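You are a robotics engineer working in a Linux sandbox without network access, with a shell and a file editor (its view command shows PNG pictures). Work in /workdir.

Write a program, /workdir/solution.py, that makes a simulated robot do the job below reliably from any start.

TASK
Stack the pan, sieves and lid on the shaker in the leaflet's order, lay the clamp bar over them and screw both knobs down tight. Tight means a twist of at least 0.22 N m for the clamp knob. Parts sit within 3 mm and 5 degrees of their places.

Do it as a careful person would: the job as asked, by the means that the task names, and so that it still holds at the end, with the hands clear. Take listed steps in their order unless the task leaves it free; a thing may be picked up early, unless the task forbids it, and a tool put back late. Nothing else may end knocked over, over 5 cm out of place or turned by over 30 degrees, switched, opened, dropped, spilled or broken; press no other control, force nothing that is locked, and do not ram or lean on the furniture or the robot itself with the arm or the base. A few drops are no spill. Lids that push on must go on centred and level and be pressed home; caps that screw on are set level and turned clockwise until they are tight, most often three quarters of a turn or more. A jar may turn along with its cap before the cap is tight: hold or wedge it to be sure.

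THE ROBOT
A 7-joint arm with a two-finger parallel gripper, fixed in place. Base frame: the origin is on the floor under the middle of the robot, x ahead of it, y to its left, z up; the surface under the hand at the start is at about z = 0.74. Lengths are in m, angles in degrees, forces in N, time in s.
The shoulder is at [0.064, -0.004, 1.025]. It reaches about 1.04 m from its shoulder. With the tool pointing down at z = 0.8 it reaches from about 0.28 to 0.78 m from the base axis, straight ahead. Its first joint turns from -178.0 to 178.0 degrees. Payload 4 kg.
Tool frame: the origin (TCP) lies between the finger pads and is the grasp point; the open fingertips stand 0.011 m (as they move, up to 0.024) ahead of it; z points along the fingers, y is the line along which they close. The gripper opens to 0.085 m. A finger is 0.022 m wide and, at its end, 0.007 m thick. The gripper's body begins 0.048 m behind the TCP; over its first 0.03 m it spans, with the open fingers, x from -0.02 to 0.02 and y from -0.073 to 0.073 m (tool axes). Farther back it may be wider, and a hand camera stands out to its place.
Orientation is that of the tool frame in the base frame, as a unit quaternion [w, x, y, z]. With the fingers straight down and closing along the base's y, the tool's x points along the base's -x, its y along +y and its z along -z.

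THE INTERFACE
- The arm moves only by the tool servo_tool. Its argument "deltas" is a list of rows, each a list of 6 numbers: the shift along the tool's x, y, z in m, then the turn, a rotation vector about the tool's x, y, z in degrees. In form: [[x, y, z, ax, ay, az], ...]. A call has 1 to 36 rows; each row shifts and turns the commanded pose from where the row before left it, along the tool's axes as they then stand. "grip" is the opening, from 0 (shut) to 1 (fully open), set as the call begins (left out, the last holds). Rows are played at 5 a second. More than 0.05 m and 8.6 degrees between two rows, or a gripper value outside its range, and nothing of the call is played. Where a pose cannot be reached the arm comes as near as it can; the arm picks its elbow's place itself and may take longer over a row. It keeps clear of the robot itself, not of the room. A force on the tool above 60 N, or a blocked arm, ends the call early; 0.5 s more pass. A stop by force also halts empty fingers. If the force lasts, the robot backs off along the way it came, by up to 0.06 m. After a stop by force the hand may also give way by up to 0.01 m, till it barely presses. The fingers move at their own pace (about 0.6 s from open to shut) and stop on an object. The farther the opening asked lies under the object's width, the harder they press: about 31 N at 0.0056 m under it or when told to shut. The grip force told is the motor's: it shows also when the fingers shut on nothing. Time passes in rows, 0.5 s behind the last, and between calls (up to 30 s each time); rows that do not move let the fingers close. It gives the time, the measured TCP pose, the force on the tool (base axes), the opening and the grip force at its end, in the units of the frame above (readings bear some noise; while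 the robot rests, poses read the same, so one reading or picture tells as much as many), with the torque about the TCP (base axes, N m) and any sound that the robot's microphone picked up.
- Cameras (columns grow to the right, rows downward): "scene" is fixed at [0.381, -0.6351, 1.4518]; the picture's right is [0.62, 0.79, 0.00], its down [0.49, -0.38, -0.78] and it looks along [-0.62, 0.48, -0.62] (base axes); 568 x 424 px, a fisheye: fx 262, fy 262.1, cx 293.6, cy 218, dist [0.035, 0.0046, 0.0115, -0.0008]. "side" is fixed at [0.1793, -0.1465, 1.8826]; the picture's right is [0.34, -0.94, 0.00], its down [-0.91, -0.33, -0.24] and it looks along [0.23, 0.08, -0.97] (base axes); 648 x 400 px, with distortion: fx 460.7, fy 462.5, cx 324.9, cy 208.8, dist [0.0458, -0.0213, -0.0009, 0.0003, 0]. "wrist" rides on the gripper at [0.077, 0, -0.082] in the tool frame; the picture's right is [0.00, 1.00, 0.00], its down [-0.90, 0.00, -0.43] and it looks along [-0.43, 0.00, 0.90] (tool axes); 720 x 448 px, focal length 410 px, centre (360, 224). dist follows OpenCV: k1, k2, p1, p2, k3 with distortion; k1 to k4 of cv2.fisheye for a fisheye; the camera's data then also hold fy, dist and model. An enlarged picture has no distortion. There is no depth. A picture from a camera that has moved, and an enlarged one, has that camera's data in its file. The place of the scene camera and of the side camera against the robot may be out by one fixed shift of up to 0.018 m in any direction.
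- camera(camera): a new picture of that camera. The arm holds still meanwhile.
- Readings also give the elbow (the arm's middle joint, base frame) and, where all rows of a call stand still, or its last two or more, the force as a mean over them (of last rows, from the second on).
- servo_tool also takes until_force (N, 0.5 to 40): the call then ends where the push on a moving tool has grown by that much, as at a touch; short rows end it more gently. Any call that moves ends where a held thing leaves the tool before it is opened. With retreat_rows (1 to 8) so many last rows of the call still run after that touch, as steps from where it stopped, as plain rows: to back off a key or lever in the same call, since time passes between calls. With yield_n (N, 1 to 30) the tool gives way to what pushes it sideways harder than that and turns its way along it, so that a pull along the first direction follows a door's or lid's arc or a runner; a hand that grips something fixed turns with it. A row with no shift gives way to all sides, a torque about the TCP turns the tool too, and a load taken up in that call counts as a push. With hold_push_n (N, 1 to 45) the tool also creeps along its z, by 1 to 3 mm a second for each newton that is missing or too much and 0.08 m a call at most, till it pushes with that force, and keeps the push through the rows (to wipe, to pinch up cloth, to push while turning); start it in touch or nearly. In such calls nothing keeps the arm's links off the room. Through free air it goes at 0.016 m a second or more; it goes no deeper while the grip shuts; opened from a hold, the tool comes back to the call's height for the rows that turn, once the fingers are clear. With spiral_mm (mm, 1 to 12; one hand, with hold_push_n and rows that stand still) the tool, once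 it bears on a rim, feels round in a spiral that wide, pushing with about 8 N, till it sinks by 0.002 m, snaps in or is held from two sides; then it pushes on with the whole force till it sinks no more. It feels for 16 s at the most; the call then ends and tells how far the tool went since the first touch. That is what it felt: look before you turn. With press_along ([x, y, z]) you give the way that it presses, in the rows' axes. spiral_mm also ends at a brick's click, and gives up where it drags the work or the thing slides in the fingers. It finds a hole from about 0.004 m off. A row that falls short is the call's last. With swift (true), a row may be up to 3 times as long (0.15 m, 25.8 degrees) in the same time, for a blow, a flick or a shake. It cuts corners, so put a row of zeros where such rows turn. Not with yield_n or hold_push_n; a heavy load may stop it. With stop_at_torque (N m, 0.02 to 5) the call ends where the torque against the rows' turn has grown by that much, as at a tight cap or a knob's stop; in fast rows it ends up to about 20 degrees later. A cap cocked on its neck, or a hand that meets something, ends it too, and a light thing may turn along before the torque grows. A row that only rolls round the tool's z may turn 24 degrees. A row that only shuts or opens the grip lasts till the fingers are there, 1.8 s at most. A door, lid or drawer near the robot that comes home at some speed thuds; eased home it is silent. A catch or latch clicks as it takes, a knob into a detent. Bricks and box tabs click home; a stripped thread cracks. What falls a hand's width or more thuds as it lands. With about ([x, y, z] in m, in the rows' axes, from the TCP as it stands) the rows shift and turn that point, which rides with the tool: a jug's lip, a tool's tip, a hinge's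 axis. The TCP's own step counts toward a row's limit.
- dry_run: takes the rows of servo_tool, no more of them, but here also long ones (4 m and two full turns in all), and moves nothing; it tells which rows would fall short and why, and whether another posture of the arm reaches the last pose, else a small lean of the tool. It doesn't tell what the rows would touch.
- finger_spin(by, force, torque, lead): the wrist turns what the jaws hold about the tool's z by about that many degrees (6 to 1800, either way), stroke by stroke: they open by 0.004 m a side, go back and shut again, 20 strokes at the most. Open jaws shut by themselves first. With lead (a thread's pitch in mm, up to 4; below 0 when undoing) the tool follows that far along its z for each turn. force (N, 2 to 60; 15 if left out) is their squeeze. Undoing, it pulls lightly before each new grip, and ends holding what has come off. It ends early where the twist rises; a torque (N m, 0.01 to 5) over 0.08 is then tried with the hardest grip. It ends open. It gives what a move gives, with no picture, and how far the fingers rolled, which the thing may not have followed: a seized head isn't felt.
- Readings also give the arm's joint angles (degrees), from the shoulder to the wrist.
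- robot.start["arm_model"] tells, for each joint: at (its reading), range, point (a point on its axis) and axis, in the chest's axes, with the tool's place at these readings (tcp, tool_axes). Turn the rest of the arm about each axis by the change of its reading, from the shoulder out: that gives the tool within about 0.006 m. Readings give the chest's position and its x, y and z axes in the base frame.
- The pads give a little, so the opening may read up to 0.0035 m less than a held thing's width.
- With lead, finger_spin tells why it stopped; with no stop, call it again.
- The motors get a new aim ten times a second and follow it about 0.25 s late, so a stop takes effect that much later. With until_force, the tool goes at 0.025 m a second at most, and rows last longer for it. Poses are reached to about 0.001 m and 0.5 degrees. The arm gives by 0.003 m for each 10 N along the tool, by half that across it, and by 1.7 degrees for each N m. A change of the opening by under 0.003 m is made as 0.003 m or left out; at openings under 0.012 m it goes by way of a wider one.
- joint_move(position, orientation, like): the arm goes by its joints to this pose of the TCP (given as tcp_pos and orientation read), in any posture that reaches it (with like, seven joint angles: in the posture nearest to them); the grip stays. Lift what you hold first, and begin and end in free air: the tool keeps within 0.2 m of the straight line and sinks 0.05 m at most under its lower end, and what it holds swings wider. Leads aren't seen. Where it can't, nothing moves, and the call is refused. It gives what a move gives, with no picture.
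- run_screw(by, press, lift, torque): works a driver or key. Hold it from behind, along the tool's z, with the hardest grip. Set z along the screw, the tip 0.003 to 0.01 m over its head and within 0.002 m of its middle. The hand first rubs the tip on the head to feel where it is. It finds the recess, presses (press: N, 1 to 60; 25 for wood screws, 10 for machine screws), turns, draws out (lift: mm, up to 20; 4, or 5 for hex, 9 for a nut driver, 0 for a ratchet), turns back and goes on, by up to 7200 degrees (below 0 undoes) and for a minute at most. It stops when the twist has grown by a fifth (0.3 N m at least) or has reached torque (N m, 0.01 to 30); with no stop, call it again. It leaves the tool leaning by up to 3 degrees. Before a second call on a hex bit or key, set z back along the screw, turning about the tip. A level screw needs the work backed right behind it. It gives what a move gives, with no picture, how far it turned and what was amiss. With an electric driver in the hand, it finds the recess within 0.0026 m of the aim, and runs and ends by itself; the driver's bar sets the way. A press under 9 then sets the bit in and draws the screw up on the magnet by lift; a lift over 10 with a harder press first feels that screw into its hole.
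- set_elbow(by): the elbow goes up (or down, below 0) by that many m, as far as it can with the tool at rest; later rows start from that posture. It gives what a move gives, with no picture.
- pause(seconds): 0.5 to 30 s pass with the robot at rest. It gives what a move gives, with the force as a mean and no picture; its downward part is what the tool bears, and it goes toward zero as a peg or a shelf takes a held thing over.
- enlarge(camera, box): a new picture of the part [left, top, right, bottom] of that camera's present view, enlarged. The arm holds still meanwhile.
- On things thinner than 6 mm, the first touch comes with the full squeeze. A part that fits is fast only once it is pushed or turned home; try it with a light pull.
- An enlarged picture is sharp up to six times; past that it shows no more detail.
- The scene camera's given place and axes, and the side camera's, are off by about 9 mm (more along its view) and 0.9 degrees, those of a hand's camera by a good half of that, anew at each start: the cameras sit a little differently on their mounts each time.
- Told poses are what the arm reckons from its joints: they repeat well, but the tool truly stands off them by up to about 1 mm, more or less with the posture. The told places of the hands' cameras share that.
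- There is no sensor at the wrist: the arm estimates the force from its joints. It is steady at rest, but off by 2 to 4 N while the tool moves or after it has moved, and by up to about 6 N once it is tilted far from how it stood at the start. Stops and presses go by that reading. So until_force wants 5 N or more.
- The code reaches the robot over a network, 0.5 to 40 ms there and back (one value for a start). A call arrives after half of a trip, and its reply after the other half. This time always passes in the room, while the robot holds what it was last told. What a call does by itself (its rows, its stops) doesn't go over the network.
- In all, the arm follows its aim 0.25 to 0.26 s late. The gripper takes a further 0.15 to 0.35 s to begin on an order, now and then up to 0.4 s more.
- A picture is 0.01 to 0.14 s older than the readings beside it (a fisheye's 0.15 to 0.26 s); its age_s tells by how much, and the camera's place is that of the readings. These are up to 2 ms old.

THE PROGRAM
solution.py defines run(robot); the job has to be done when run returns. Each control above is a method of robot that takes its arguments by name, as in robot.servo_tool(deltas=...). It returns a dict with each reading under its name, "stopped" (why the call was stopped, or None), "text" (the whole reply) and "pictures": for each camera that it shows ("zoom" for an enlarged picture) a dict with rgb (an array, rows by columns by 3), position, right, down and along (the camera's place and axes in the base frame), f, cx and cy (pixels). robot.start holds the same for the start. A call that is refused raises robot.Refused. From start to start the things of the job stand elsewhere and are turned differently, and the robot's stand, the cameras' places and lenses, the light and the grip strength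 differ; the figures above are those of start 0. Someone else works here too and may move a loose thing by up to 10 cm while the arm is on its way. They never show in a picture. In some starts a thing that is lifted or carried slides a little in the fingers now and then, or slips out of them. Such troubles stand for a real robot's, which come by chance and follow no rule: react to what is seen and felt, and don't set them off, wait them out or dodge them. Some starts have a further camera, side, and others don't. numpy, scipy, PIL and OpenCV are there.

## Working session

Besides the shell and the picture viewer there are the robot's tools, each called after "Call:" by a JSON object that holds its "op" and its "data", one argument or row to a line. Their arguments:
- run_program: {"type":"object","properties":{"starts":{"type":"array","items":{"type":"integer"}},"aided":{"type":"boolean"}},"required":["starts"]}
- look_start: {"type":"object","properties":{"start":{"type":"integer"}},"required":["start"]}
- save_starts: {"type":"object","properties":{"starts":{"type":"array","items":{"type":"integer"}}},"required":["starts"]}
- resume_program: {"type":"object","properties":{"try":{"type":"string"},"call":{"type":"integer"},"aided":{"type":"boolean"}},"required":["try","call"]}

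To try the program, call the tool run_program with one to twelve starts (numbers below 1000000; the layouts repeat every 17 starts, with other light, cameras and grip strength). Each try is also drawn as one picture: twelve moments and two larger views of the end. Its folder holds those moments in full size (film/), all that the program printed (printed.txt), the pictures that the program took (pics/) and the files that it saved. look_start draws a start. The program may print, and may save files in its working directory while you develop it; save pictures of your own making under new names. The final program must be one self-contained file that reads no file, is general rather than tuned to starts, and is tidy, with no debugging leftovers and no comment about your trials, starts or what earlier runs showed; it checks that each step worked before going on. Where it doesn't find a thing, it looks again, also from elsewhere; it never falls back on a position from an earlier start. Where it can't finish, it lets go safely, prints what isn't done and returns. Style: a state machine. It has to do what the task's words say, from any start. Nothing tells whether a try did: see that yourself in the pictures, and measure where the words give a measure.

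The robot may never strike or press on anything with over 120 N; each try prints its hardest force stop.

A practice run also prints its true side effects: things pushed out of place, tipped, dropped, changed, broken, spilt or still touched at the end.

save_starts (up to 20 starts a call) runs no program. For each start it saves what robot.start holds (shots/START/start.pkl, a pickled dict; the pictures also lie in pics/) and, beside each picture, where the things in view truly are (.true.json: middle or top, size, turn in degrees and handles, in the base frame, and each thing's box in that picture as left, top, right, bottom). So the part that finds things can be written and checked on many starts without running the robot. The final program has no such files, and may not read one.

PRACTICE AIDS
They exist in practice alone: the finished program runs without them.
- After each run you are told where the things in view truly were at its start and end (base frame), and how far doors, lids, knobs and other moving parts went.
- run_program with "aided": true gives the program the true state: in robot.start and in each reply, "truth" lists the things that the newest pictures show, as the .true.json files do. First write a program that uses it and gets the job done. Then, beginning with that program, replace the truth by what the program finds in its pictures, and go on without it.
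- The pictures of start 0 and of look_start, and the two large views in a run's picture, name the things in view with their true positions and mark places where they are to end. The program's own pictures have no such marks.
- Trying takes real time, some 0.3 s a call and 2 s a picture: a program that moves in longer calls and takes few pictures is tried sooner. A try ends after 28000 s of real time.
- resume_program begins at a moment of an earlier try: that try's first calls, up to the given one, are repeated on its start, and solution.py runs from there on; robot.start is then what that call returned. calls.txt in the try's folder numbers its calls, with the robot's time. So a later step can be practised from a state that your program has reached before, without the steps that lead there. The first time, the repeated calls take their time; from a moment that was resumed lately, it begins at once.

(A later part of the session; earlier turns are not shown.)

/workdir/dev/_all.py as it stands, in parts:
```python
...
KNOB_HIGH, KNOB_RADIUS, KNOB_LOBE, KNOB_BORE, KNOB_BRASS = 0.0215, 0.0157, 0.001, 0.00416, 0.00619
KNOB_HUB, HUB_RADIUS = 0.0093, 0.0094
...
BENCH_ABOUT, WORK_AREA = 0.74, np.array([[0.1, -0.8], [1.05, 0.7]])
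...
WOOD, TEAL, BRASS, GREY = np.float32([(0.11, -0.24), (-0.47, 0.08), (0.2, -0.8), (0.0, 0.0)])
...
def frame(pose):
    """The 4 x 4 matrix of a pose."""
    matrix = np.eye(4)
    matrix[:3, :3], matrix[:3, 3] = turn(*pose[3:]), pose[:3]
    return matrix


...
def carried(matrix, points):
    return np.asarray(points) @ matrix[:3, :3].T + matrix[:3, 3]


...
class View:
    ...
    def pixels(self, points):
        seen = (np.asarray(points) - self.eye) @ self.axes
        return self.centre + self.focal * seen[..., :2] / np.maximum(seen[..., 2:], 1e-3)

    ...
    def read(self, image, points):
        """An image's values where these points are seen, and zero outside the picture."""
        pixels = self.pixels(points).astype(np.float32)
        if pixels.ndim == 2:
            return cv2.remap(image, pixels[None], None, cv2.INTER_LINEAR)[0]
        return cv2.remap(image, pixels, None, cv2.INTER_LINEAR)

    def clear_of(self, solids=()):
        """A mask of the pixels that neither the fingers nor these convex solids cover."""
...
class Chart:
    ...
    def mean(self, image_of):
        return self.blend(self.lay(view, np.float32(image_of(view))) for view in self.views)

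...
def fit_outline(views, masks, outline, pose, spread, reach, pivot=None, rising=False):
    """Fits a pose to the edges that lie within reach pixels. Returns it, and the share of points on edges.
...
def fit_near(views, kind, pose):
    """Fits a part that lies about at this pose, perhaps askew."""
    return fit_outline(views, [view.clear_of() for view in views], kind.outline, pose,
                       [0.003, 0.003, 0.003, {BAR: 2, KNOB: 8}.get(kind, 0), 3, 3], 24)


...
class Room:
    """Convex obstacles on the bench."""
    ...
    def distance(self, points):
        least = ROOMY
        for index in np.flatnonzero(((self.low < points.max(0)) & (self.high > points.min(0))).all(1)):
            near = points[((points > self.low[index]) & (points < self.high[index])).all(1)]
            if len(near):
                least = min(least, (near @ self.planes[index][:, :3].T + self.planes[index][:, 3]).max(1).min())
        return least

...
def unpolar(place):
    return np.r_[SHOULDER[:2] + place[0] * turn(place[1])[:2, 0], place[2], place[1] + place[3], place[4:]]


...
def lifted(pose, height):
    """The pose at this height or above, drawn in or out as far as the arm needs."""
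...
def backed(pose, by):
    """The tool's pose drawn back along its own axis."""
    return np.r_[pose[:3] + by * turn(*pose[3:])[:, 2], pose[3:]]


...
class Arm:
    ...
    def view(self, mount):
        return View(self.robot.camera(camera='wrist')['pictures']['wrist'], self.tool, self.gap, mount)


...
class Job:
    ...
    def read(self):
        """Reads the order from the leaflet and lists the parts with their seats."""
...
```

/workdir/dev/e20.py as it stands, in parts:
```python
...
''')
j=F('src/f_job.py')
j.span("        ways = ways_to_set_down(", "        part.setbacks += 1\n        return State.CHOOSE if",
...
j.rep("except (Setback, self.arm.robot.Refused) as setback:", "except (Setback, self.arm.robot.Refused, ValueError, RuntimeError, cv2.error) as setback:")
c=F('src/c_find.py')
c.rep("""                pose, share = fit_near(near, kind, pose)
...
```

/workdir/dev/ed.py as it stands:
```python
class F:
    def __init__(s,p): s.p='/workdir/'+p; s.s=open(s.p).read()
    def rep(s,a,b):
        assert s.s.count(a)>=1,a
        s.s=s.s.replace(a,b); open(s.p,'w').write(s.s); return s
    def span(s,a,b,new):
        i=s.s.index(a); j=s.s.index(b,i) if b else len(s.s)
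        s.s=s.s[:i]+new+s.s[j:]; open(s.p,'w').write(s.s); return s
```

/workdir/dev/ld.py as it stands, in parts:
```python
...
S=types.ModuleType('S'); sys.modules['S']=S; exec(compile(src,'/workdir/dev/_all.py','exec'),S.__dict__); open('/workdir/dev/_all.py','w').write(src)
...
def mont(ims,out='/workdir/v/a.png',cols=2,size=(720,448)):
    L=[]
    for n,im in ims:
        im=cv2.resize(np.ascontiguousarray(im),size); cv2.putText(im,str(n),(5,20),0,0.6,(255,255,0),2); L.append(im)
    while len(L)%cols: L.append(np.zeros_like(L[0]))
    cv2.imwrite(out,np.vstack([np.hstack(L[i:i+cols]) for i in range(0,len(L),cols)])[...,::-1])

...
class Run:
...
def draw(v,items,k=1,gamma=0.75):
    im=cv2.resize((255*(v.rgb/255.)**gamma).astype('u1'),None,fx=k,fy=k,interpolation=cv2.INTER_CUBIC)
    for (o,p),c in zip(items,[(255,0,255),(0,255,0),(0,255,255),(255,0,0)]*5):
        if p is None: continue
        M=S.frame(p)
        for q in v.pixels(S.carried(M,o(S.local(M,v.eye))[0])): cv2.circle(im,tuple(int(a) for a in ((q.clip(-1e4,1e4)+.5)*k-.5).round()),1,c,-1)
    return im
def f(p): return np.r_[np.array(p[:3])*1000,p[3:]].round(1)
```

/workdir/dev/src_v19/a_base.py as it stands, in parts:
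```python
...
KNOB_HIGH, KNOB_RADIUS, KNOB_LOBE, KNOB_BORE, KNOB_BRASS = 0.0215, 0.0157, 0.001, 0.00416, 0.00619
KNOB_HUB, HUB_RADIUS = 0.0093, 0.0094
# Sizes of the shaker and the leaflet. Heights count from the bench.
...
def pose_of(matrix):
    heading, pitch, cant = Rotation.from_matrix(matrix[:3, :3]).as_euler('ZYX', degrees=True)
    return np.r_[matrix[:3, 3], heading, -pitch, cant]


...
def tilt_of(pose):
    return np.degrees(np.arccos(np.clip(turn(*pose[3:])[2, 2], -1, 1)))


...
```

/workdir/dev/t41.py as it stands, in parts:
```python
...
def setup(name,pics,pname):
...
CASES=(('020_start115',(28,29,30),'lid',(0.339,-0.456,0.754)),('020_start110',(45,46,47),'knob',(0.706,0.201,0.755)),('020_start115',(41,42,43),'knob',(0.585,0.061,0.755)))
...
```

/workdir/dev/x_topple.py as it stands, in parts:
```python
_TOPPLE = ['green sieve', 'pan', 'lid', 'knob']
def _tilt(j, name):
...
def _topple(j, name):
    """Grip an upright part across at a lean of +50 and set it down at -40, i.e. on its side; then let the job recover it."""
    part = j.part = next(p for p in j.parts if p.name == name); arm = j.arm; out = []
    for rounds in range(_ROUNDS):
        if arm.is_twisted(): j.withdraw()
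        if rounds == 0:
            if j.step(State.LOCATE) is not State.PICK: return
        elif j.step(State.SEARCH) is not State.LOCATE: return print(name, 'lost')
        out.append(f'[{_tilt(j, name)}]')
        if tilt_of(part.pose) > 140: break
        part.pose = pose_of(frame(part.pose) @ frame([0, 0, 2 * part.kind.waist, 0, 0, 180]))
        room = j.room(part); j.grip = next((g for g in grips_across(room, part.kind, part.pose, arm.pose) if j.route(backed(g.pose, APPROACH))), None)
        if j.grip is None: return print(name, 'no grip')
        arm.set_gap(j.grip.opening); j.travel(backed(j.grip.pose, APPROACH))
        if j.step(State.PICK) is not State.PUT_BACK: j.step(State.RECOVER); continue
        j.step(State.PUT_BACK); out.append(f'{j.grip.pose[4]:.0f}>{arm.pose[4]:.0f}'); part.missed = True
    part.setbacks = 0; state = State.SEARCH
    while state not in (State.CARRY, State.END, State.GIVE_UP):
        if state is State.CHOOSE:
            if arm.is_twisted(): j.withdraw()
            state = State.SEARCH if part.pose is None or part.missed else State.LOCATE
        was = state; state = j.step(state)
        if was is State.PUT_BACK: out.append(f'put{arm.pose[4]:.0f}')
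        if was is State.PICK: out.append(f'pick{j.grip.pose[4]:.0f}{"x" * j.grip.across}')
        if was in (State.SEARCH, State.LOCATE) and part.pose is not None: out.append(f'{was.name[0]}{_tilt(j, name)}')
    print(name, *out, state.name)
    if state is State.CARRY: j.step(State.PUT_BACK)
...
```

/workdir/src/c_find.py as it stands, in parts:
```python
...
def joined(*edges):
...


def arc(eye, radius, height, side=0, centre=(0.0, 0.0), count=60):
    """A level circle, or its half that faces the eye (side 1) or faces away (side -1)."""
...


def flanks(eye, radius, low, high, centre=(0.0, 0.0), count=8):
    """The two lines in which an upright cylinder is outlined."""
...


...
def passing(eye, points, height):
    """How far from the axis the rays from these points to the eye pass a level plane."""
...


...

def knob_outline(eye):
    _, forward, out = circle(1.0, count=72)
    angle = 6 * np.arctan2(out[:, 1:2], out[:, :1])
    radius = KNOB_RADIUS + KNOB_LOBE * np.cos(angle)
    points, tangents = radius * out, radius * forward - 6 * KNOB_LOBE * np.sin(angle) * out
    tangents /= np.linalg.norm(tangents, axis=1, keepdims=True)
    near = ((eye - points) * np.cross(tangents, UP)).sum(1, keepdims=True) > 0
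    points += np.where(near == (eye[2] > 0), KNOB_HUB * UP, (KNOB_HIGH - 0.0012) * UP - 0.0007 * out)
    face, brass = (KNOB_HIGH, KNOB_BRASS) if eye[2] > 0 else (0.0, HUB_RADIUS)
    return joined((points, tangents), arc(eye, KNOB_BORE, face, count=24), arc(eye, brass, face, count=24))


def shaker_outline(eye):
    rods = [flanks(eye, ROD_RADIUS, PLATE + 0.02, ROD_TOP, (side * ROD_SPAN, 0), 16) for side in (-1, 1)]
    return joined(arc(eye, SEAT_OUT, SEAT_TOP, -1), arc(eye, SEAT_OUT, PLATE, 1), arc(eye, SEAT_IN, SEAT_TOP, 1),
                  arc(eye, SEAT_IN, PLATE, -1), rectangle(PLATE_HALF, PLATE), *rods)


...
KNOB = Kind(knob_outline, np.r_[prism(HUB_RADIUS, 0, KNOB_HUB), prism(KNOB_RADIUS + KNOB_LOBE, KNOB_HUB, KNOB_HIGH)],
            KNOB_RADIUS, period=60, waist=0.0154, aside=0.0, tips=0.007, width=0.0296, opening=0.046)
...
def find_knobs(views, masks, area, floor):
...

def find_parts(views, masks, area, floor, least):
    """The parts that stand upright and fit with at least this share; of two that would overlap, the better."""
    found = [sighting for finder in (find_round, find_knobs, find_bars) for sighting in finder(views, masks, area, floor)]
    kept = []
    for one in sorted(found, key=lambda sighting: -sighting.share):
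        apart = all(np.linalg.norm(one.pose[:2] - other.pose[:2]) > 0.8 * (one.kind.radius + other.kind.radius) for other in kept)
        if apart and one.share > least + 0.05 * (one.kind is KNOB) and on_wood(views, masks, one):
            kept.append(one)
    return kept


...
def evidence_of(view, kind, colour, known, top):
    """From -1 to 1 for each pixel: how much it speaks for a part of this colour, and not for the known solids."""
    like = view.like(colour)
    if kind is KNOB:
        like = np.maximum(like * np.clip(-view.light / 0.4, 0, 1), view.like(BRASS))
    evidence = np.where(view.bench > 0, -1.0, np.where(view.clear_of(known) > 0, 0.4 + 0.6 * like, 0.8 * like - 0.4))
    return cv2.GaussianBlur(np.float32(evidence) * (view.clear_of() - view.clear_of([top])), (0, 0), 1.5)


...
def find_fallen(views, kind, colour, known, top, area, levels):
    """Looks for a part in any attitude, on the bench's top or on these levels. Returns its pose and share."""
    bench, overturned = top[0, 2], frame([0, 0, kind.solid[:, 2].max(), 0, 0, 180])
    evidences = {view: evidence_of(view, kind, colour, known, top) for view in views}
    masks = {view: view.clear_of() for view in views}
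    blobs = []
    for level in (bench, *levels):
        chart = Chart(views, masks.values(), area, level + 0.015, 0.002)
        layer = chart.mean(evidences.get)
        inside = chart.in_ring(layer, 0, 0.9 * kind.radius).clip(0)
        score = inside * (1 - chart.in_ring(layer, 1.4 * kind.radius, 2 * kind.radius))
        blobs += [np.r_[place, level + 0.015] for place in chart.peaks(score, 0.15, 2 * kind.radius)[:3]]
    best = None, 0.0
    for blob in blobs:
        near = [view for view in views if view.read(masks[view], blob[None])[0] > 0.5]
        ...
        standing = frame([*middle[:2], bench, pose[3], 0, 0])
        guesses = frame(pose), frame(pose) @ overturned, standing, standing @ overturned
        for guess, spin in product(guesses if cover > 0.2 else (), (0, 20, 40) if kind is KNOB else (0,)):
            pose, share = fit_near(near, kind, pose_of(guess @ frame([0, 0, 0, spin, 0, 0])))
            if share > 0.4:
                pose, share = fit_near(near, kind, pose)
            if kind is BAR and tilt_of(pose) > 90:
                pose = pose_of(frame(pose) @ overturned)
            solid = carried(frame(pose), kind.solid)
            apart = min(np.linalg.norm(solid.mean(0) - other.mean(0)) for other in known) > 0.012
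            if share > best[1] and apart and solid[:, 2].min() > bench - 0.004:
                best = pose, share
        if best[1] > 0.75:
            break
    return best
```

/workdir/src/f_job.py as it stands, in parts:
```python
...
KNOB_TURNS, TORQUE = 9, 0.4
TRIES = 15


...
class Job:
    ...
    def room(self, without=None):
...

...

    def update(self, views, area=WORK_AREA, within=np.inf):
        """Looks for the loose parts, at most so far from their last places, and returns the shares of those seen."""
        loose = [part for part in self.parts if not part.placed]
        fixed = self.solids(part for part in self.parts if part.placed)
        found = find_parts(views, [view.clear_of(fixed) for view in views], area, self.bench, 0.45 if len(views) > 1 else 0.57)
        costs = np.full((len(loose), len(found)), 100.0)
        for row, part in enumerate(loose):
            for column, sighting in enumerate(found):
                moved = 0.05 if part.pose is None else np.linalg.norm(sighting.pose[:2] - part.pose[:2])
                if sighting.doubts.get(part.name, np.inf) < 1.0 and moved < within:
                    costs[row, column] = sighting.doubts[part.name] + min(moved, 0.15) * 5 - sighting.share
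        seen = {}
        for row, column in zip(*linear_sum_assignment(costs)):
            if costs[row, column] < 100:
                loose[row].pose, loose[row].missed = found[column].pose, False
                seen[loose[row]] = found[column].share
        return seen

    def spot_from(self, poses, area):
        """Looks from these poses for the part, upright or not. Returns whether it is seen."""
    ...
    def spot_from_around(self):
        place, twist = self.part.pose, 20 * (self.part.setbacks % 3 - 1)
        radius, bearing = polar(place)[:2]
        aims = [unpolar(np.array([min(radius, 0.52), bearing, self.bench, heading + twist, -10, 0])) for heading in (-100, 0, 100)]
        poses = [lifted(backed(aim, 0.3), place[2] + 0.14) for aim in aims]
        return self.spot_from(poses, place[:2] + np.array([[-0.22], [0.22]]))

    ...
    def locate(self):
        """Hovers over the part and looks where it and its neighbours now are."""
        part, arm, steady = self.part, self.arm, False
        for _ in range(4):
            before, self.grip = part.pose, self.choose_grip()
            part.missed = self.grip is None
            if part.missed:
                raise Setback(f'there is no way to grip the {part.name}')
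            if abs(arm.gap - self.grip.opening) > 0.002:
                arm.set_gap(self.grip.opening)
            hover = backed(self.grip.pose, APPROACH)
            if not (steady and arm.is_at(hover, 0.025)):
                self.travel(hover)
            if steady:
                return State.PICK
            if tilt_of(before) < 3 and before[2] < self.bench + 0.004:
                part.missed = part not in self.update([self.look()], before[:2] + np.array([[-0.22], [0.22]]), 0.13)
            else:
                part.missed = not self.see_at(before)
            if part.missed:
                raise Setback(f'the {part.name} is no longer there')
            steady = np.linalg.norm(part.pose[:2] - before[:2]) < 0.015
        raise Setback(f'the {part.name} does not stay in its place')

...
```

View /workdir/v/a.png

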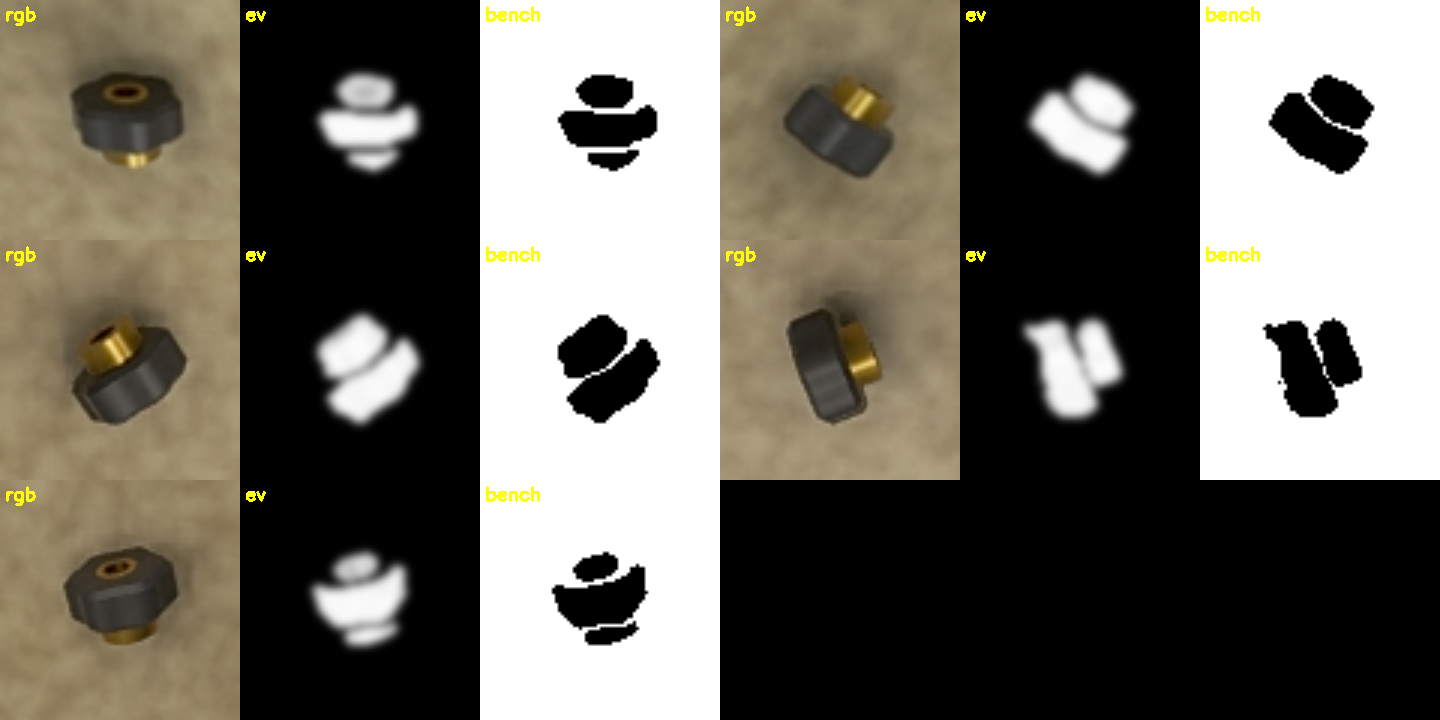

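```bash
cd /workdir/dev; cat > e21.py <<'EOF'
from ed import F
c=F('src/c_find.py')
c.span("    face, brass = (KNOB_HIGH, KNOB_BRASS)", "def shaker_outline",
"""    hub, along = joined(arc(eye, HUB_RADIUS, 0.0, int(eye[2] > 0), count=36), flanks(eye, HUB_RADIUS, 0.0, KNOB_HUB, count=6))
    shown = (eye[2] < KNOB_HUB) | (passing(eye, hub, KNOB_HUB) > KNOB_RADIUS + 2 * KNOB_LOBE)
    edges = [(points, tangents), (hub[shown], along[shown])]
    if abs(eye[2]) > 0.3 * np.linalg.norm(eye):
        rings = ((KNOB_BORE, KNOB_HIGH), (KNOB_BRASS, KNOB_HIGH)) if eye[2] > 0 else ((KNOB_BORE, 0.0),)
        edges += [arc(eye, *ring, count=24) for ring in rings]
    if abs(eye[2]) < 0.6 * np.linalg.norm(eye):
        edges.append(flanks(eye, KNOB_RADIUS + KNOB_LOBE / 2, KNOB_HUB, KNOB_HIGH - 0.0012))
    return joined(*edges)


""")
c.span("    like = view.like(colour)\n    if kind is KNOB:", "    return cv2.GaussianBlur(np.float32(evidence)",
"""    like, bare = view.like(colour), view.bench
    if kind is KNOB:
        like, bare = np.maximum(like * np.clip(-view.light / 0.4, 0, 1), view.like(BRASS)), bare * (view.light > -0.75)
    bare = cv2.morphologyEx(np.uint8(bare), cv2.MORPH_OPEN, np.ones((5, 5)))
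    evidence = np.where(bare, -1.0, np.where(view.clear_of(known) > 0, 0.4 + 0.6 * like, 0.8 * like - 0.4))
""")
c.rep("""            solid = carried(frame(pose), kind.solid)
            apart = min(np.linalg.norm(solid.mean(0) - other.mean(0)) for other in known) > 0.012
            if share > best[1] and apart and solid[:, 2].min() > bench - 0.004:""",
"""            solid = carried(frame(pose), kind.solid)
            if share > best[1] and solid[:, 2].min() > bench - 0.004 and room.distance(solid.mean(0)[None]) > 0.004:""")
c.rep("    blobs = []\n", "    room, blobs = Room(known, bench), []\n")
j=F('src/f_job.py')
j.span("    def update(self, views", "        loose = [part", '''    def update(self, views, area=WORK_AREA, within=np.inf):
        """Looks for the loose parts, the one in work at most so far from its last place. Returns the shares of those seen."""
''')
j.rep("and moved < within:", "and moved < (within if part is self.part else STRAYS):")
j.rep("before[:2] + np.array([[-0.22], [0.22]]), 0.13)", "before[:2] + NEARBY, STRAYS)")
j.rep("place[:2] + np.array([[-0.22], [0.22]]))", "place[:2] + NEARBY)")
j.rep("TRIES = 15\n", "STRAYS = 0.13               # how far a part may be from where it was last seen, unless it has fallen\nNEARBY = np.array([[-0.22], [0.22]])\nTRIES = 15\n")
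EOF
python3 e21.py; python3 t41.py | awk '/fit/{if($NF>0.52)print; next}{print}'
```

```text
 blob [ 0.3418 -0.456   0.7551] 3 -> [ 338.6 -455.8  750.1 -104.8    7.8   -7.7] 11 1.22
    fit [ 343.1 -453.1  777.6 -104.8    7.8  172.3] -> [ 339.  -455.8  767.7 -105.8   -0.1  179.8] 180 0.87
    fit [ 339.  -455.8  767.7 -105.8   -0.1  179.8] -> [ 338.9 -455.8  767.7 -105.8   -0.2  179.9] 180 0.88
    fit [ 339.9 -455.   740.1 -104.8   -0.     0. ] -> [ 339.9 -455.8  747.3 -104.8   -0.8    2.1] 2 0.53
    fit [ 339.9 -455.8  747.3 -104.8   -0.8    2.1] -> [ 339.9 -455.8  747.4 -104.8   -0.7    2.1] 2 0.54
    fit [ 339.9 -455.   768.1 -104.8   -0.   180. ] -> [ 338.9 -455.8  767.7 -104.8   -0.2  179.9] 180 0.88
    fit [ 338.9 -455.8  767.7 -104.8   -0.2  179.9] -> [ 338.9 -455.8  767.7 -104.8   -0.2  179.9] 180 0.88
020_start115 lid [ 338.9 -455.8  767.7 -105.8   -0.2  179.9] 0.8770114122207592 truth [ 0.339 -0.456  0.754]
 blob [0.705  0.2006 0.7543] 2 -> [702.8 212.  754.2   6.3  13.1  80.6] 81 0.47
    fit [702.8 212.  754.2   6.3  13.1  80.6] -> [705.3 212.3 754.5  -1.5  10.9  88. ] 88 0.64
    fit [705.3 212.3 754.5  -1.5  10.9  88. ] -> [705.5 212.2 754.6  -2.7  10.1  88.6] 89 0.65
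    fit [702.8 212.  754.2  10.   32.8  79.1] -> [705.9 212.3 753.8   0.5  33.9  86.6] 87 0.57
    fit [705.9 212.3 753.8   0.5  33.9  86.6] -> [706.2 212.3 753.9  -2.6  36.   88.6] 89 0.59
    fit [702.8 212.  754.2  16.1  52.3  75. ] -> [704.8 212.3 754.3   2.2  57.1  86.7] 88 0.62
    fit [704.8 212.3 754.3   2.2  57.1  86.7] -> [705.4 212.4 754.4  -0.4  58.4  88.2] 89 0.64
    fit [704.3 190.9 757.7   6.3  13.1 -99.4] -> [704.6 183.  756.4   0.1   6.1 -92.5] 92 0.53
    fit [704.6 183.  756.4   0.1   6.1 -92.5] -> [704.  182.9 756.2  -1.8   6.  -91.6] 92 0.55
 blob [0.491  0.2506 0.7543] 2 -> [ 481.9  217.   780.5 -154.3   33.8  134.3] 125 0.35
 blob [0.487  0.2206 0.7543] 2 -> [ 475.7  218.2  775.1 -155.8   27.5  138.7] 132 0.35
 blob [0.485  0.2246 0.8103] 2 -> [ 496.8  213.5  800.  -152.3   30.3  133.1] 126 0.35
 blob [ 0.539  -0.0354  0.8103] 2 -> [542.7 -51.7 801.5 156.7  49.1 137.3] 119 0.17
 blob [ 0.513  -0.0154  0.8103] 2 -> [ 499.   -20.6  809.4  -81.3   -8.1 -128.3] 128 0.17
020_start110 knob [705.5 212.2 754.6  -2.7  10.1  88.6] 0.6457868965586111 truth [0.706 0.201 0.755]
 blob [0.5849 0.0629 0.7551] 3 -> [ 593.8   54.7  755.6 -137.5   -3.9   83.6] 84 0.46
    fit [ 593.8   54.7  755.6 -137.5   -3.9   83.6] -> [ 591.2   53.3  754.2 -145.5   -2.7   87.4] 87 0.66
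    fit [ 591.2   53.3  754.2 -145.5   -2.7   87.4] -> [ 590.7   53.   754.8 -147.9   -1.5   89.8] 90 0.68
    fit [ 593.8   54.7  755.6 -135.2   16.    83.4] -> [ 591.2   53.3  754.2 -143.6   14.5   86.1] 86 0.62
    fit [ 591.2   53.3  754.2 -143.6   14.5   86.1] -> [ 590.8   53.1  754.9 -146.8    5.1   89. ] 89 0.68
    fit [ 593.8   54.7  755.6 -132.5   35.8   82.2] -> [ 591.5   53.3  754.3 -140.4   47.3   84. ] 86 0.62
    fit [ 591.5   53.3  754.3 -140.4   47.3   84. ] -> [ 591.1   53.2  754.6 -142.    49.3   85.2] 87 0.65
 blob [0.3669 0.2649 0.7551] 2 -> [358.6 268.4 762.4 -27.8   3.4 179.2] 177 0.21
 blob [0.6449 0.1929 0.7551] 3 -> [ 646.6  204.4  758.3 -175.8   55.9  -95.7] 93 0.18
020_start115 knob [ 590.7   53.   754.8 -147.9   -1.5   89.8] 0.6834524917342887 truth [0.585 0.061 0.755]
```

```bash
cd /workdir/dev; cat > t43.py <<'EOF'
from t41 import *
P=[np.array([.7055,.2122,.7546,-2.7,10.1,88.6]),np.array([.5907,.053,.7548,-147.9,-1.5,89.8])]
D=[setup(*c[:3])[2] for c in CASES[1:]]; D[0]=[D[0][0],D[0][2]]
def sc():
    out=[]
    for V,p in zip(D,P):
        q,s=S.fit_near(V,S.KNOB,p); q,s=S.fit_near(V,S.KNOB,q); out.append((q,s))
    return out
for n,vals in (('HUB_RADIUS',(.007,.0075,.008,.0085,.009,.0094)),('KNOB_HUB',(.008,.0087,.0093,.01,.0107))):
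    old=getattr(S,n); best=(0,old)
    for x in vals:
        setattr(S,n,x); o=sc(); print(n,x,[(f(q),round(s,2)) for q,s in o]); best=max(best,(sum(s for q,s in o),x))
    setattr(S,n,best[1])
ims=[]
for V,(q,s) in zip(D,sc()):
    for v in V:
        u,w=(6*(v.pixels(S.carried(S.frame(q),[0,0,.011]))+.5)).astype(int); ims.append(('',draw(v,[(S.knob_outline,q)],6)[w-180:w+180,u-180:u+180]))
mont(ims,cols=3,size=(360,360))
EOF
python3 t43.py
```

```text
HUB_RADIUS 0.007 [(array([705.2, 212.4, 754.9,  -1.9,   7.1,  88.8]), np.float64(0.68)), (array([ 590.6,   52.8,  755.3, -148.2,   -1.1,   89.9]), np.float64(0.69))]
HUB_RADIUS 0.0075 [(array([705.4, 212.3, 754.9,  -2.5,   8.1,  88.7]), np.float64(0.68)), (array([ 590.5,   52.8,  755.3, -148.4,   -1.2,   90. ]), np.float64(0.71))]
HUB_RADIUS 0.008 [(array([705.4, 212.3, 754.8,  -2.7,   8.2,  88.8]), np.float64(0.68)), (array([ 590.4,   52.7,  755.2, -148.8,   -1.1,   90.1]), np.float64(0.72))]
HUB_RADIUS 0.0085 [(array([705.4, 212.3, 754.5,  -2.3,   5.8,  88.8]), np.float64(0.67)), (array([ 590.4,   52.7,  754.8, -148.9,   -1.3,   90. ]), np.float64(0.71))]
HUB_RADIUS 0.009 [(array([705.5, 212.3, 754.6,  -2.5,   6. ,  89. ]), np.float64(0.66)), (array([ 590.6,   52.8,  754.8, -148.5,   -1.2,   90. ]), np.float64(0.7))]
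HUB_RADIUS 0.0094 [(array([705.5, 212.2, 754.6,  -2.7,   8.2,  88.8]), np.float64(0.64)), (array([ 590.5,   52.8,  754.9, -148.6,   -1.4,   90.1]), np.float64(0.68))]
KNOB_HUB 0.008 [(array([705.1, 211.9, 755.5,  -3.8,   5. ,  85.6]), np.float64(0.64)), (array([ 590.4,   52.8,  755.1, -148.6,   -7.4,   90.6]), np.float64(0.71))]
KNOB_HUB 0.0087 [(array([705.5, 211.9, 754.8,  -2.9,  13.3,  87.5]), np.float64(0.65)), (array([ 590.5,   52.8,  755. , -148.5,   -1.1,   90.2]), np.float64(0.73))]
KNOB_HUB 0.0093 [(array([705.4, 212.3, 754.8,  -2.7,   8.2,  88.8]), np.float64(0.68)), (array([ 590.4,   52.7,  755.2, -148.8,   -1.1,   90.1]), np.float64(0.72))]
KNOB_HUB 0.01 [(array([705.5, 212.5, 755. ,  -3.2,   7.7,  89.4]), np.float64(0.7)), (array([ 590.5,   52.7,  755.3, -148.4,   -3.4,   90.7]), np.float64(0.68))]
KNOB_HUB 0.0107 [(array([705.5, 212.6, 754.9,  -2.9,   6.1,  90.3]), np.float64(0.65)), (array([ 590.1,   52.9,  754.6, -149.7,   -2.1,   81.6]), np.float64(0.69))]
```

View /workdir/v/a.png

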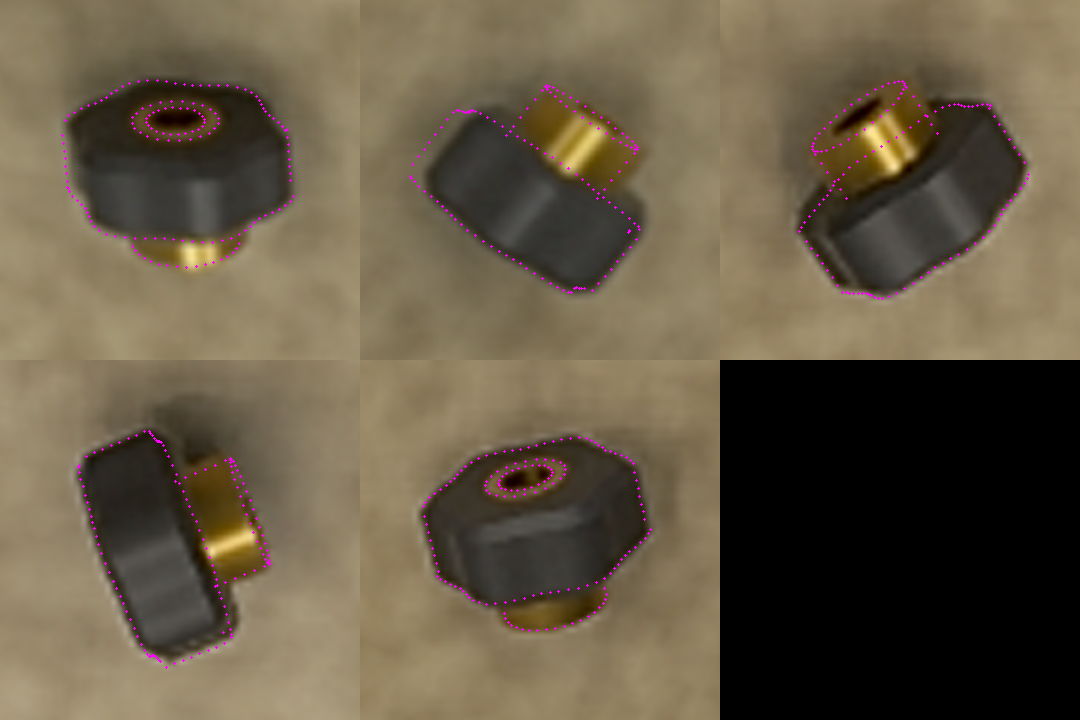

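```bash
cd /workdir/dev; cat > e22.py <<'EOF'
from ed import F
F('src/a_base.py').rep("KNOB_HUB, HUB_RADIUS = 0.0093, 0.0094","KNOB_HUB, HUB_RADIUS = 0.0093, 0.008")
j=F('src/f_job.py')
j.span("        aims = [unpolar(", "        return self.spot_from(poses, place",
"""        outward = frame([*place[:2], self.bench, bearing, 100 * max(radius - 0.48, 0), 0])
        aims = [pose_of(outward @ frame([0, 0, 0, heading + twist, -10, 0])) for heading in (-100, 0, 100)]
        poses = [lifted(backed(aim, 0.3), place[2] + 0.14) for aim in aims]
""")
x=F('dev/x_topple.py')
x.rep("_TOPPLE = ['green sieve', 'pan', 'lid', 'knob']","_TOPPLE = ['lid', 'knob', 'bar']")
x.rep("if tilt_of(part.pose) > 140: break","if tilt_of(part.pose) > (140 if name == 'lid' or j.shaker[1] > 0 else 60): break")
EOF
python3 e22.py; cd ..; ./mk.sh with dev/x_topple.py
```

```text
1731 solution.py
```

Call:
{"op": "run_program", "data": {
  "starts": [110,115,112],
  "aided": true
}}

```text
start 110: the program ran to its end; ended at 703 s after 220 calls; force stops 0; side effects: none; picture: runs/021_start110/film.png
truly, at the start (base frame, m): catch pan middle [0.685, 0.105, 0.752], turned -91.0 degrees; purple sieve middle [0.419, 0.066, 0.752], turned -32.0 degrees; blue sieve middle [0.672, -0.388, 0.752], turned -2.0 degrees; green sieve middle [0.44, 0.355, 0.752], turned 166.0 degrees; yellow sieve middle [0.403, -0.373, 0.752], turned -117.0 degrees; orange sieve middle [0.593, 0.3, 0.752], turned 1.0 degrees; red sieve middle [0.762, -0.153, 0.752], turned -21.0 degrees; white sieve middle [0.477, 0.236, 0.752], turned -20.0 degrees; sieve lid middle [0.523, -0.405, 0.754], turned -1.0 degrees; clamp bar middle [0.647, -0.191, 0.746], turned 91.0 degrees; clamp knob middle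 [0.482, -0.286, 0.75], turned -5.0 degrees; clamp knob middle [0.59, 0.19, 0.75], turned -153.0 degrees
truly, at the end (base frame, m): catch pan middle [0.685, 0.105, 0.752], turned -91.0 degrees; purple sieve middle [0.419, 0.066, 0.752], turned -32.0 degrees; blue sieve middle [0.672, -0.388, 0.752], turned -2.0 degrees; green sieve middle [0.44, 0.355, 0.752], turned 166.0 degrees; yellow sieve middle [0.403, -0.373, 0.752], turned -117.0 degrees; orange sieve middle [0.593, 0.3, 0.752], turned 1.0 degrees; red sieve middle [0.762, -0.153, 0.752], turned -21.0 degrees; white sieve middle [0.477, 0.236, 0.752], turned -20.0 degrees; sieve lid middle [0.519, -0.471, 0.754], turned -73.0 degrees; clamp bar middle [0.848, -0.316, 0.835], turned -60.0 degrees; clamp knob middle [0.482, -0.286, 0.75], turned -5.0 degrees; clamp knob middle [0.459, 0.49, 0.75], turned 30.0 degrees
lid [(0/0,0)] -40>55 [(152/151,6)] S(152/152,6) L(152/152,5) pick-40x put55 S(0/0,1) L(0/0,1) pick-0 CARRY
knob [(0/0,1)] -32>55 [(90/91,11)] -9>55 S(180/177,1) L(180/180,0) pick-40x put55 S(90/86,10) L(90/89,11) pick-29x put55 L(0/0,1) pick-0 CARRY
bar no grip

start 115: the program ran to its end; ended at 836 s after 277 calls; force stops 0; side effects: none; picture: runs/021_start115/film.png
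truly, at the start (base frame, m): catch pan middle [0.525, 0.371, 0.752], turned 103.0 degrees; purple sieve middle [0.222, 0.029, 0.752], turned -12.0 degrees; blue sieve middle [0.282, -0.202, 0.752], turned 176.0 degrees; green sieve middle [0.314, 0.154, 0.752], turned -7.0 degrees; yellow sieve middle [0.292, -0.329, 0.752], turned -138.0 degrees; orange sieve middle [0.365, 0.262, 0.752], turned -102.0 degrees; red sieve middle [0.557, -0.43, 0.752], turned 127.0 degrees; white sieve middle [0.246, 0.281, 0.752], turned 157.0 degrees; sieve lid middle [0.389, -0.449, 0.754], turned 96.0 degrees; clamp bar middle [0.569, -0.24, 0.746], turned -86.0 degrees; clamp knob middle [0.184, -0.169, 0.75], turned -175.0 degrees; clamp knob middle [0.502, 0.084, 0.75], turned 78.0 degrees
truly, at the end (base frame, m): 
#33 PICK lid - the lid is not gripped
lid [(0/0,0)] [(0/0,0)] -40>55 S(180/180,1) L(180/180,1) pick-40x put55 S(0/0,1) L(0/0,1) pick-0 CARRY
knob [(0/0,0)] -40>55 [(90/91,11)] 49>-40 S(180/177,1) L(180/177,1) pick-35x put55 S(90/90,11) L(90/89,10) pick49x put-40 L(0/0,0) pick-0 CARRY
bar [(0/0,0)] -40>55 [(180/0,1)] -40>55 S(90/90,6) L(90/90,6) pick50x put-40 L(180/0,0) pick-0 CARRY

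start 112: the program ran to its end; ended at 430 s after 149 calls; force stops 0; side effects: none; picture: runs/021_start112/film.png
truly, at the start (base frame, m): catch pan middle [0.455, 0.161, 0.752], turned 74.0 degrees; purple sieve middle [0.578, 0.228, 0.752], turned -109.0 degrees; blue sieve middle [0.582, -0.246, 0.752], turned 77.0 degrees; green sieve middle [0.718, -0.046, 0.752], turned -71.0 degrees; yellow sieve middle [0.379, -0.455, 0.752], turned -148.0 degrees; orange sieve middle [0.612, 0.394, 0.752], turned 150.0 degrees; red sieve middle [0.717, -0.45, 0.752], turned -39.0 degrees; white sieve middle [0.389, -0.133, 0.752], turned -34.0 degrees; sieve lid middle [0.577, -0.439, 0.754], turned 143.0 degrees; clamp bar middle [0.726, -0.215, 0.746], turned 43.0 degrees; clamp knob middle [0.44, -0.241, 0.75], turned 3.0 degrees; clamp knob middle [0.447, 0.254, 0.75], turned 52.0 degrees
truly, at the end (base frame, m): catch pan middle [0.455, 0.161, 0.752], turned 74.0 degrees; purple sieve middle [0.578, 0.228, 0.752], turned -109.0 degrees; blue sieve middle [0.582, -0.246, 0.752], turned 77.0 degrees; green sieve middle [0.718, -0.046, 0.752], turned -71.0 degrees; yellow sieve middle [0.379, -0.455, 0.752], turned -148.0 degrees; orange sieve middle [0.612, 0.394, 0.752], turned 150.0 degrees; red sieve middle [0.717, -0.45, 0.752], turned -39.0 degrees; white sieve middle [0.389, -0.133, 0.752], turned -34.0 degrees; sieve lid middle [0.55, -0.41, 0.754], turned 127.0 degrees; clamp bar middle [0.46, 0.52, 0.746], turned 30.0 degrees; clamp knob middle [0.44, -0.241, 0.75], turned 3.0 degrees; clamp knob middle [0.447, 0.254, 0.75], turned 52.0 degrees
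lid [(0/0,1)] -40>55 [(0/0,1)] -32>55 S(0/0,1) L(0/0,0) pick-0 CARRY
#92 LOCATE knob - the knob is no longer there
bar [(0/0,0)] -0>0 [(0/0,1)] -0>0 S(0/0,0) L(0/0,1) pick-0 CARRY
```

```bash
cd /workdir; grep -A8 "^LOCATE knob" runs/021_start112/out.txt | cut -c1-220 | head -20; grep -B8 -A2 "not gripped" runs/021_start115/out.txt | cut -c1-200; cat dev/t31.py
```

```text
LOCATE knob
   #90 servo 4 {'grip': 0.5411764705882353} t270 [ 549.3 -409.6  858.8  -30.1    0.2    0.1] g45.9 [-0.1  1.5  0.5] [-35  54  13  56 -11  71  16]  
   #91 servo 11  t272 [ 441.2 -241.5  850.8  -58.2    0.1   -0.1] g45.9 [-1.1 -0.7  0. ] [-19  33  20 102 -14  47 -12]  
   #92 pic 19
  found blue sieve[ 582.2 -246.     0. ]s0.66d0.29 white sieve[ 389.2 -132.7    0. ]s0.62d0.24
  !! the knob is no longer there
LOCATE bar
   #93 servo 24  t279 [ 726.4 -216.4  844.8   43.2   -0.     0.3] g45.9 [-1.2  0.2  0.9] [-19  68  -4  28   4  85  60]  
   #94 pic 20
  found yellow sieve[ 291.6 -327.7    0. ]s0.86d0.09 lid[ 388.7 -449.2    0. ]s0.85d0.00
   #28 servo 4 {'grip': 1.0} t100 [ 388.8 -447.4  854.7  -54.     0.1    0.1] g85.3 [-0.1  0.9  1.7] [-63  45 -17  78  14  59 -10]  
   #29 servo 25  t106 [ 361.3 -497.4  829.  -119.9  -40.4   -0. ] g85.3 [-1.3  1.5  2.3] [-77  73 -14  34 -17 100 -49]  
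   #30 servo 3  t107 [ 360.  -497.7  819.7 -120.   -39.9   -0.1] g85.3 [0.2 1.3 2.2] [-77  73 -13  36 -17  99 -49]  
PICK lid
   #31 servo 5  t109 [ 373.6 -475.3  788.8 -120.   -39.9   -0.1] g85.3 [0.5 1.1 2.2] [-77  72 -16  44 -16  91 -48]  
   #32 servo 10 {'until_force': 10} t111 [ 387.6 -456.4  763.3 -119.3  -40.1    1.5] g86.1 [-1.2 -2.7  9.9] [-76  72 -16  50 -16  84 -47]  
   #33 servo 4 {'grip': 0.0} t113 [ 383.5 -454.8  765.3 -120.2  -40.3   -0.1] g0.0 [-6.3 -0.1 15.7] [-76  72 -16  50 -16  85 -47]  
  !! the lid is not gripped
RECOVER lid
   #34 servo 4 {'grip': 1.0} t116 [ 383.7 -455.   765.5 -120.2  -40.5   -0.2] g85.3 [0.8 1.6 3.1] [-76  72 -16  50 -16  86 -47]  
# finder on all hover/search pictures vs truth
import sys; sys.path.insert(0,'/workdir/dev')
from ld import *
from multiprocessing import Pool
KIND=lambda n: S.KNOB if n=='knob' else S.BAR if n=='bar' else S.LID if n=='lid' else S.SIEVE
NAME={'catch pan':'pan','sieve lid':'lid','clamp bar':'bar','clamp knob':'knob'}
def one(d):
    R=Run(d.split('/')[-1]); out=[]; last=None
    for i,e in enumerate(R.log):
        if e['state'] not in('LOCATE',) or not e['truth']: continue
        if last is not None and np.abs(e['tool']-last).max()<0.02: continue
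        last=e['tool']
        v=R.view(i); bench=R.last['bench']
        fixed=[*S.shaker_solids(e['shaker']),S.leaflet_solid(e['leaflet'])]+[S.carried(S.frame(p),KIND(n).solid) for n,p,s,pl in e['parts'] if pl]
        p=next(q[1] for q in e['parts'] if not q[3])
        if p is None: continue
        F=S.find_parts([v],[v.clear_of(fixed)],p[:2]+np.array([[-.22],[.22]]),bench,0.57)
        T=[(NAME.get(t['name'],t['name']),np.array(t['centre']),t) for t in e['truth']]
        hit=False
        for s in F:
            n,c,t=min(T,key=lambda t:np.linalg.norm(t[1][:2]-s.pose[:2])); err=np.linalg.norm(c[:2]-s.pose[:2])*1000
            best=min(s.doubts,key=s.doubts.get,default='?'); tgt=np.linalg.norm(s.pose[:2]-p[:2])<0.012; hit|=tgt
            obl=np.degrees(np.arctan2(np.linalg.norm(s.pose[:2]-v.eye[:2]),v.eye[2]-bench))
            out.append((d[-12:],i,n,best,round(float(s.doubts.get(n,9)),2),round(float(s.doubts.get(best,9)),2),round(err,1),round(s.share,2),round(obl),bool(tgt)))
        if not hit and min(np.linalg.norm(t[1][:2]-p[:2]) for t in T)<0.01: out.append((d[-12:],i,e['part'],'MISS',0,0,0,0,0,True))
    return out
if __name__=='__main__':
    O=sum(Pool(8).map(one,sum((sorted(glob.glob(f'/workdir/runs/{a}')) for a in sys.argv[1:]),[])),[])
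    print(len(O))
    for o in O:
        if o[3]=='MISS' or o[6]>3 or (o[2]!=o[3] and o[5]<1) or (o[9] and o[4]>0.7): print(o)
    for k in ('pan','sieve','lid','bar','knob'):
        for tg in (True,False):
            A=np.array([o[6:8] for o in O if k in o[2] and o[6]<=3 and o[9]==tg and o[3]!='MISS'])
            if len(A): print(k,tg,len(A),'err',np.percentile(A[:,0],[50,95]),'share',np.percentile(A[:,1],[0,5,50]))
```

```bash
cd /workdir/dev; cat > t44.py <<'EOF'
from ld import *
r=Run('021_start112'); v=r.view(19); b=r.last['bench']; m=[v.clear_of()]
area=np.array([.44,-.241])+S.NEARBY
F=S.find_knobs([v],m,area,b); print([(f(s.pose),round(s.share,2)) for s in F])
new=S.knob_outline
import re
old=open('src_v19/c_find.py').read(); old=old[old.index('def knob_outline'):old.index('def shaker_outline')].replace('knob_outline','old_outline'); exec(old,S.__dict__)
for o in (new,S.old_outline):
    for h in (0,20,40): 
        q,s=S.fit_outline([v],m,o,[.44,-.241,b,h,0,0],[0.002,0.002,0.0005,8,0,0],8); print(o.__name__,f(q),round(s,2))
q=np.array([.44,-.241,b,3,0,0]); u,w=(5*(v.pixels(q[:3]+[0,0,.015]))).astype(int)
mont([('',draw(v,[])),('',draw(v,[(new,q)],5)[w-280:w+280,u-450:u+450])])
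EOF
python3 t44.py
```

```text
[(array([ 440.8, -241.3,  740.4,    3.4,   -0. ,    0. ]), np.float64(0.6)), (array([ 478.9, -169.5,  740.2,   47.8,   -0. ,    0. ]), np.float64(0.43)), (array([ 344.7, -234.1,  740.4,   18.1,   -0. ,    0. ]), np.float64(0.38)), (array([ 504.3, -180.7,  740.4,   -5.5,   -0. ,    0. ]), np.float64(0.33))]
knob_outline [ 440.8 -241.2  740.4    3.7   -0.     0. ] 0.59
knob_outline [ 440.9 -241.2  740.3    4.5   -0.     0. ] 0.58
knob_outline [ 441.  -240.8  740.1   57.6   -0.     0. ] 0.43
old_outline [ 440.8 -241.2  740.4    3.7   -0.     0. ] 0.59
old_outline [ 440.9 -241.2  740.3    4.5   -0.     0. ] 0.58
old_outline [ 441.  -240.8  740.1   57.6   -0.     0. ] 0.43
```

View /workdir/v/a.png

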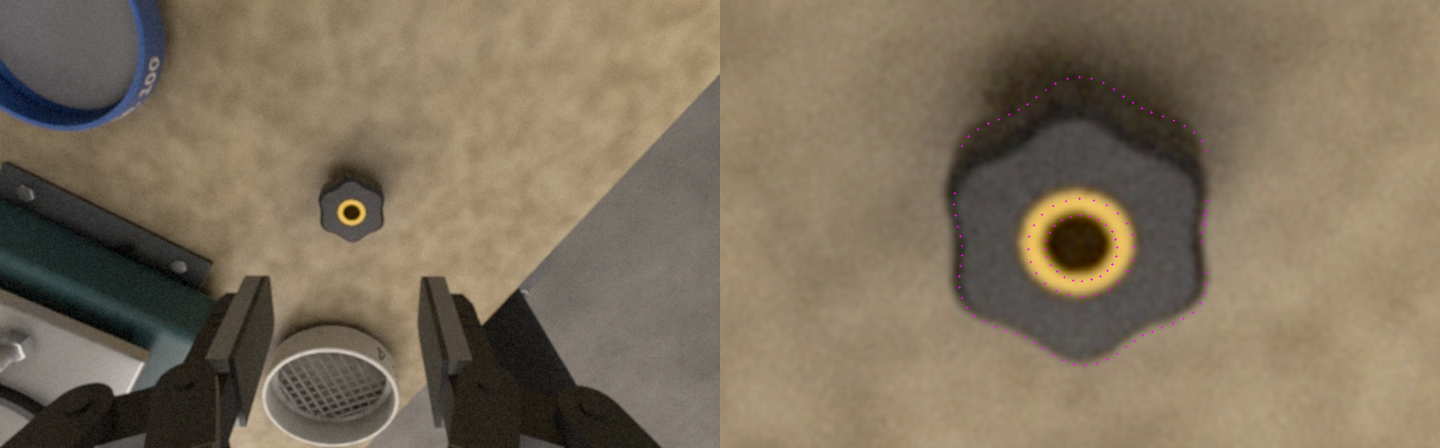

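```bash
cd /workdir/dev; cat > e23.py <<'EOF'
from ed import F
j=F('src/f_job.py')
j.rep("area, self.bench, 0.45 if len(views) > 1 else 0.57)","area, self.bench)")
j.rep("""                if sighting.doubts.get(part.name, np.inf) < 1.0 and moved < (within if part is self.part else STRAYS):
""","""                sure = len(views) > 1 or moved < 0.01 or sighting.share > 0.6
                if sure and sighting.doubts.get(part.name, np.inf) < 1.0 and moved < (within if part is self.part else STRAYS):
""")
c=F('src/c_find.py')
c.rep('''def find_parts(views, masks, area, floor, least):
    """The parts that stand upright and fit with at least this share; of two that would overlap, the better."""''','''def find_parts(views, masks, area, floor):
    """The parts that stand upright at this height; of two that would overlap, the one that fits better."""''')
c.rep("one.share > least + 0.05 * (one.kind is KNOB)","one.share > (0.5 if one.kind is KNOB else 0.45)")
EOF
python3 e23.py; cd ..; ./mk.sh; sed -n 86,91p runs/019_start110/calls.txt | cut -c1-150; grep -n "joint 0" runs/019_start115/out.txt | cut -c1-120
```

```text
1693 solution.py
86 228.8 s servo_tool
87 232.4 s servo_tool
88 233.5 s servo_tool
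89 241.4 s joint_move
90 244.6 s servo_tool
91 249.0 s servo_tool
4:   #3 joint 0  t9 [ 348.9 -214.2 1149.8  -36.6   -0.1   -0. ] g85.3 [-0.9  0.6  1.9] [-34   6   3  81   0  93   0]  
110:   #85 joint 0  t224 [ 264.1  296.2 1150.8   55.5   -0.1    0.1] g20.0 [-0.1  2.   1.1] [52  6 -4 80  0 93  0]  
136:   #106 joint 0  t283 [ 290.2  276.9 1150.    50.2    0.1   -0. ] g85.3 [-0.8  1.1  0.4] [51  6  1 81  0 93  0]  
246:   #192 joint 0  t488 [ 263.   297.2 1150.3   55.8    0.2    0.1] g20.0 [0.  2.3 2. ] [57  6  2 81  0 93  1]  
```

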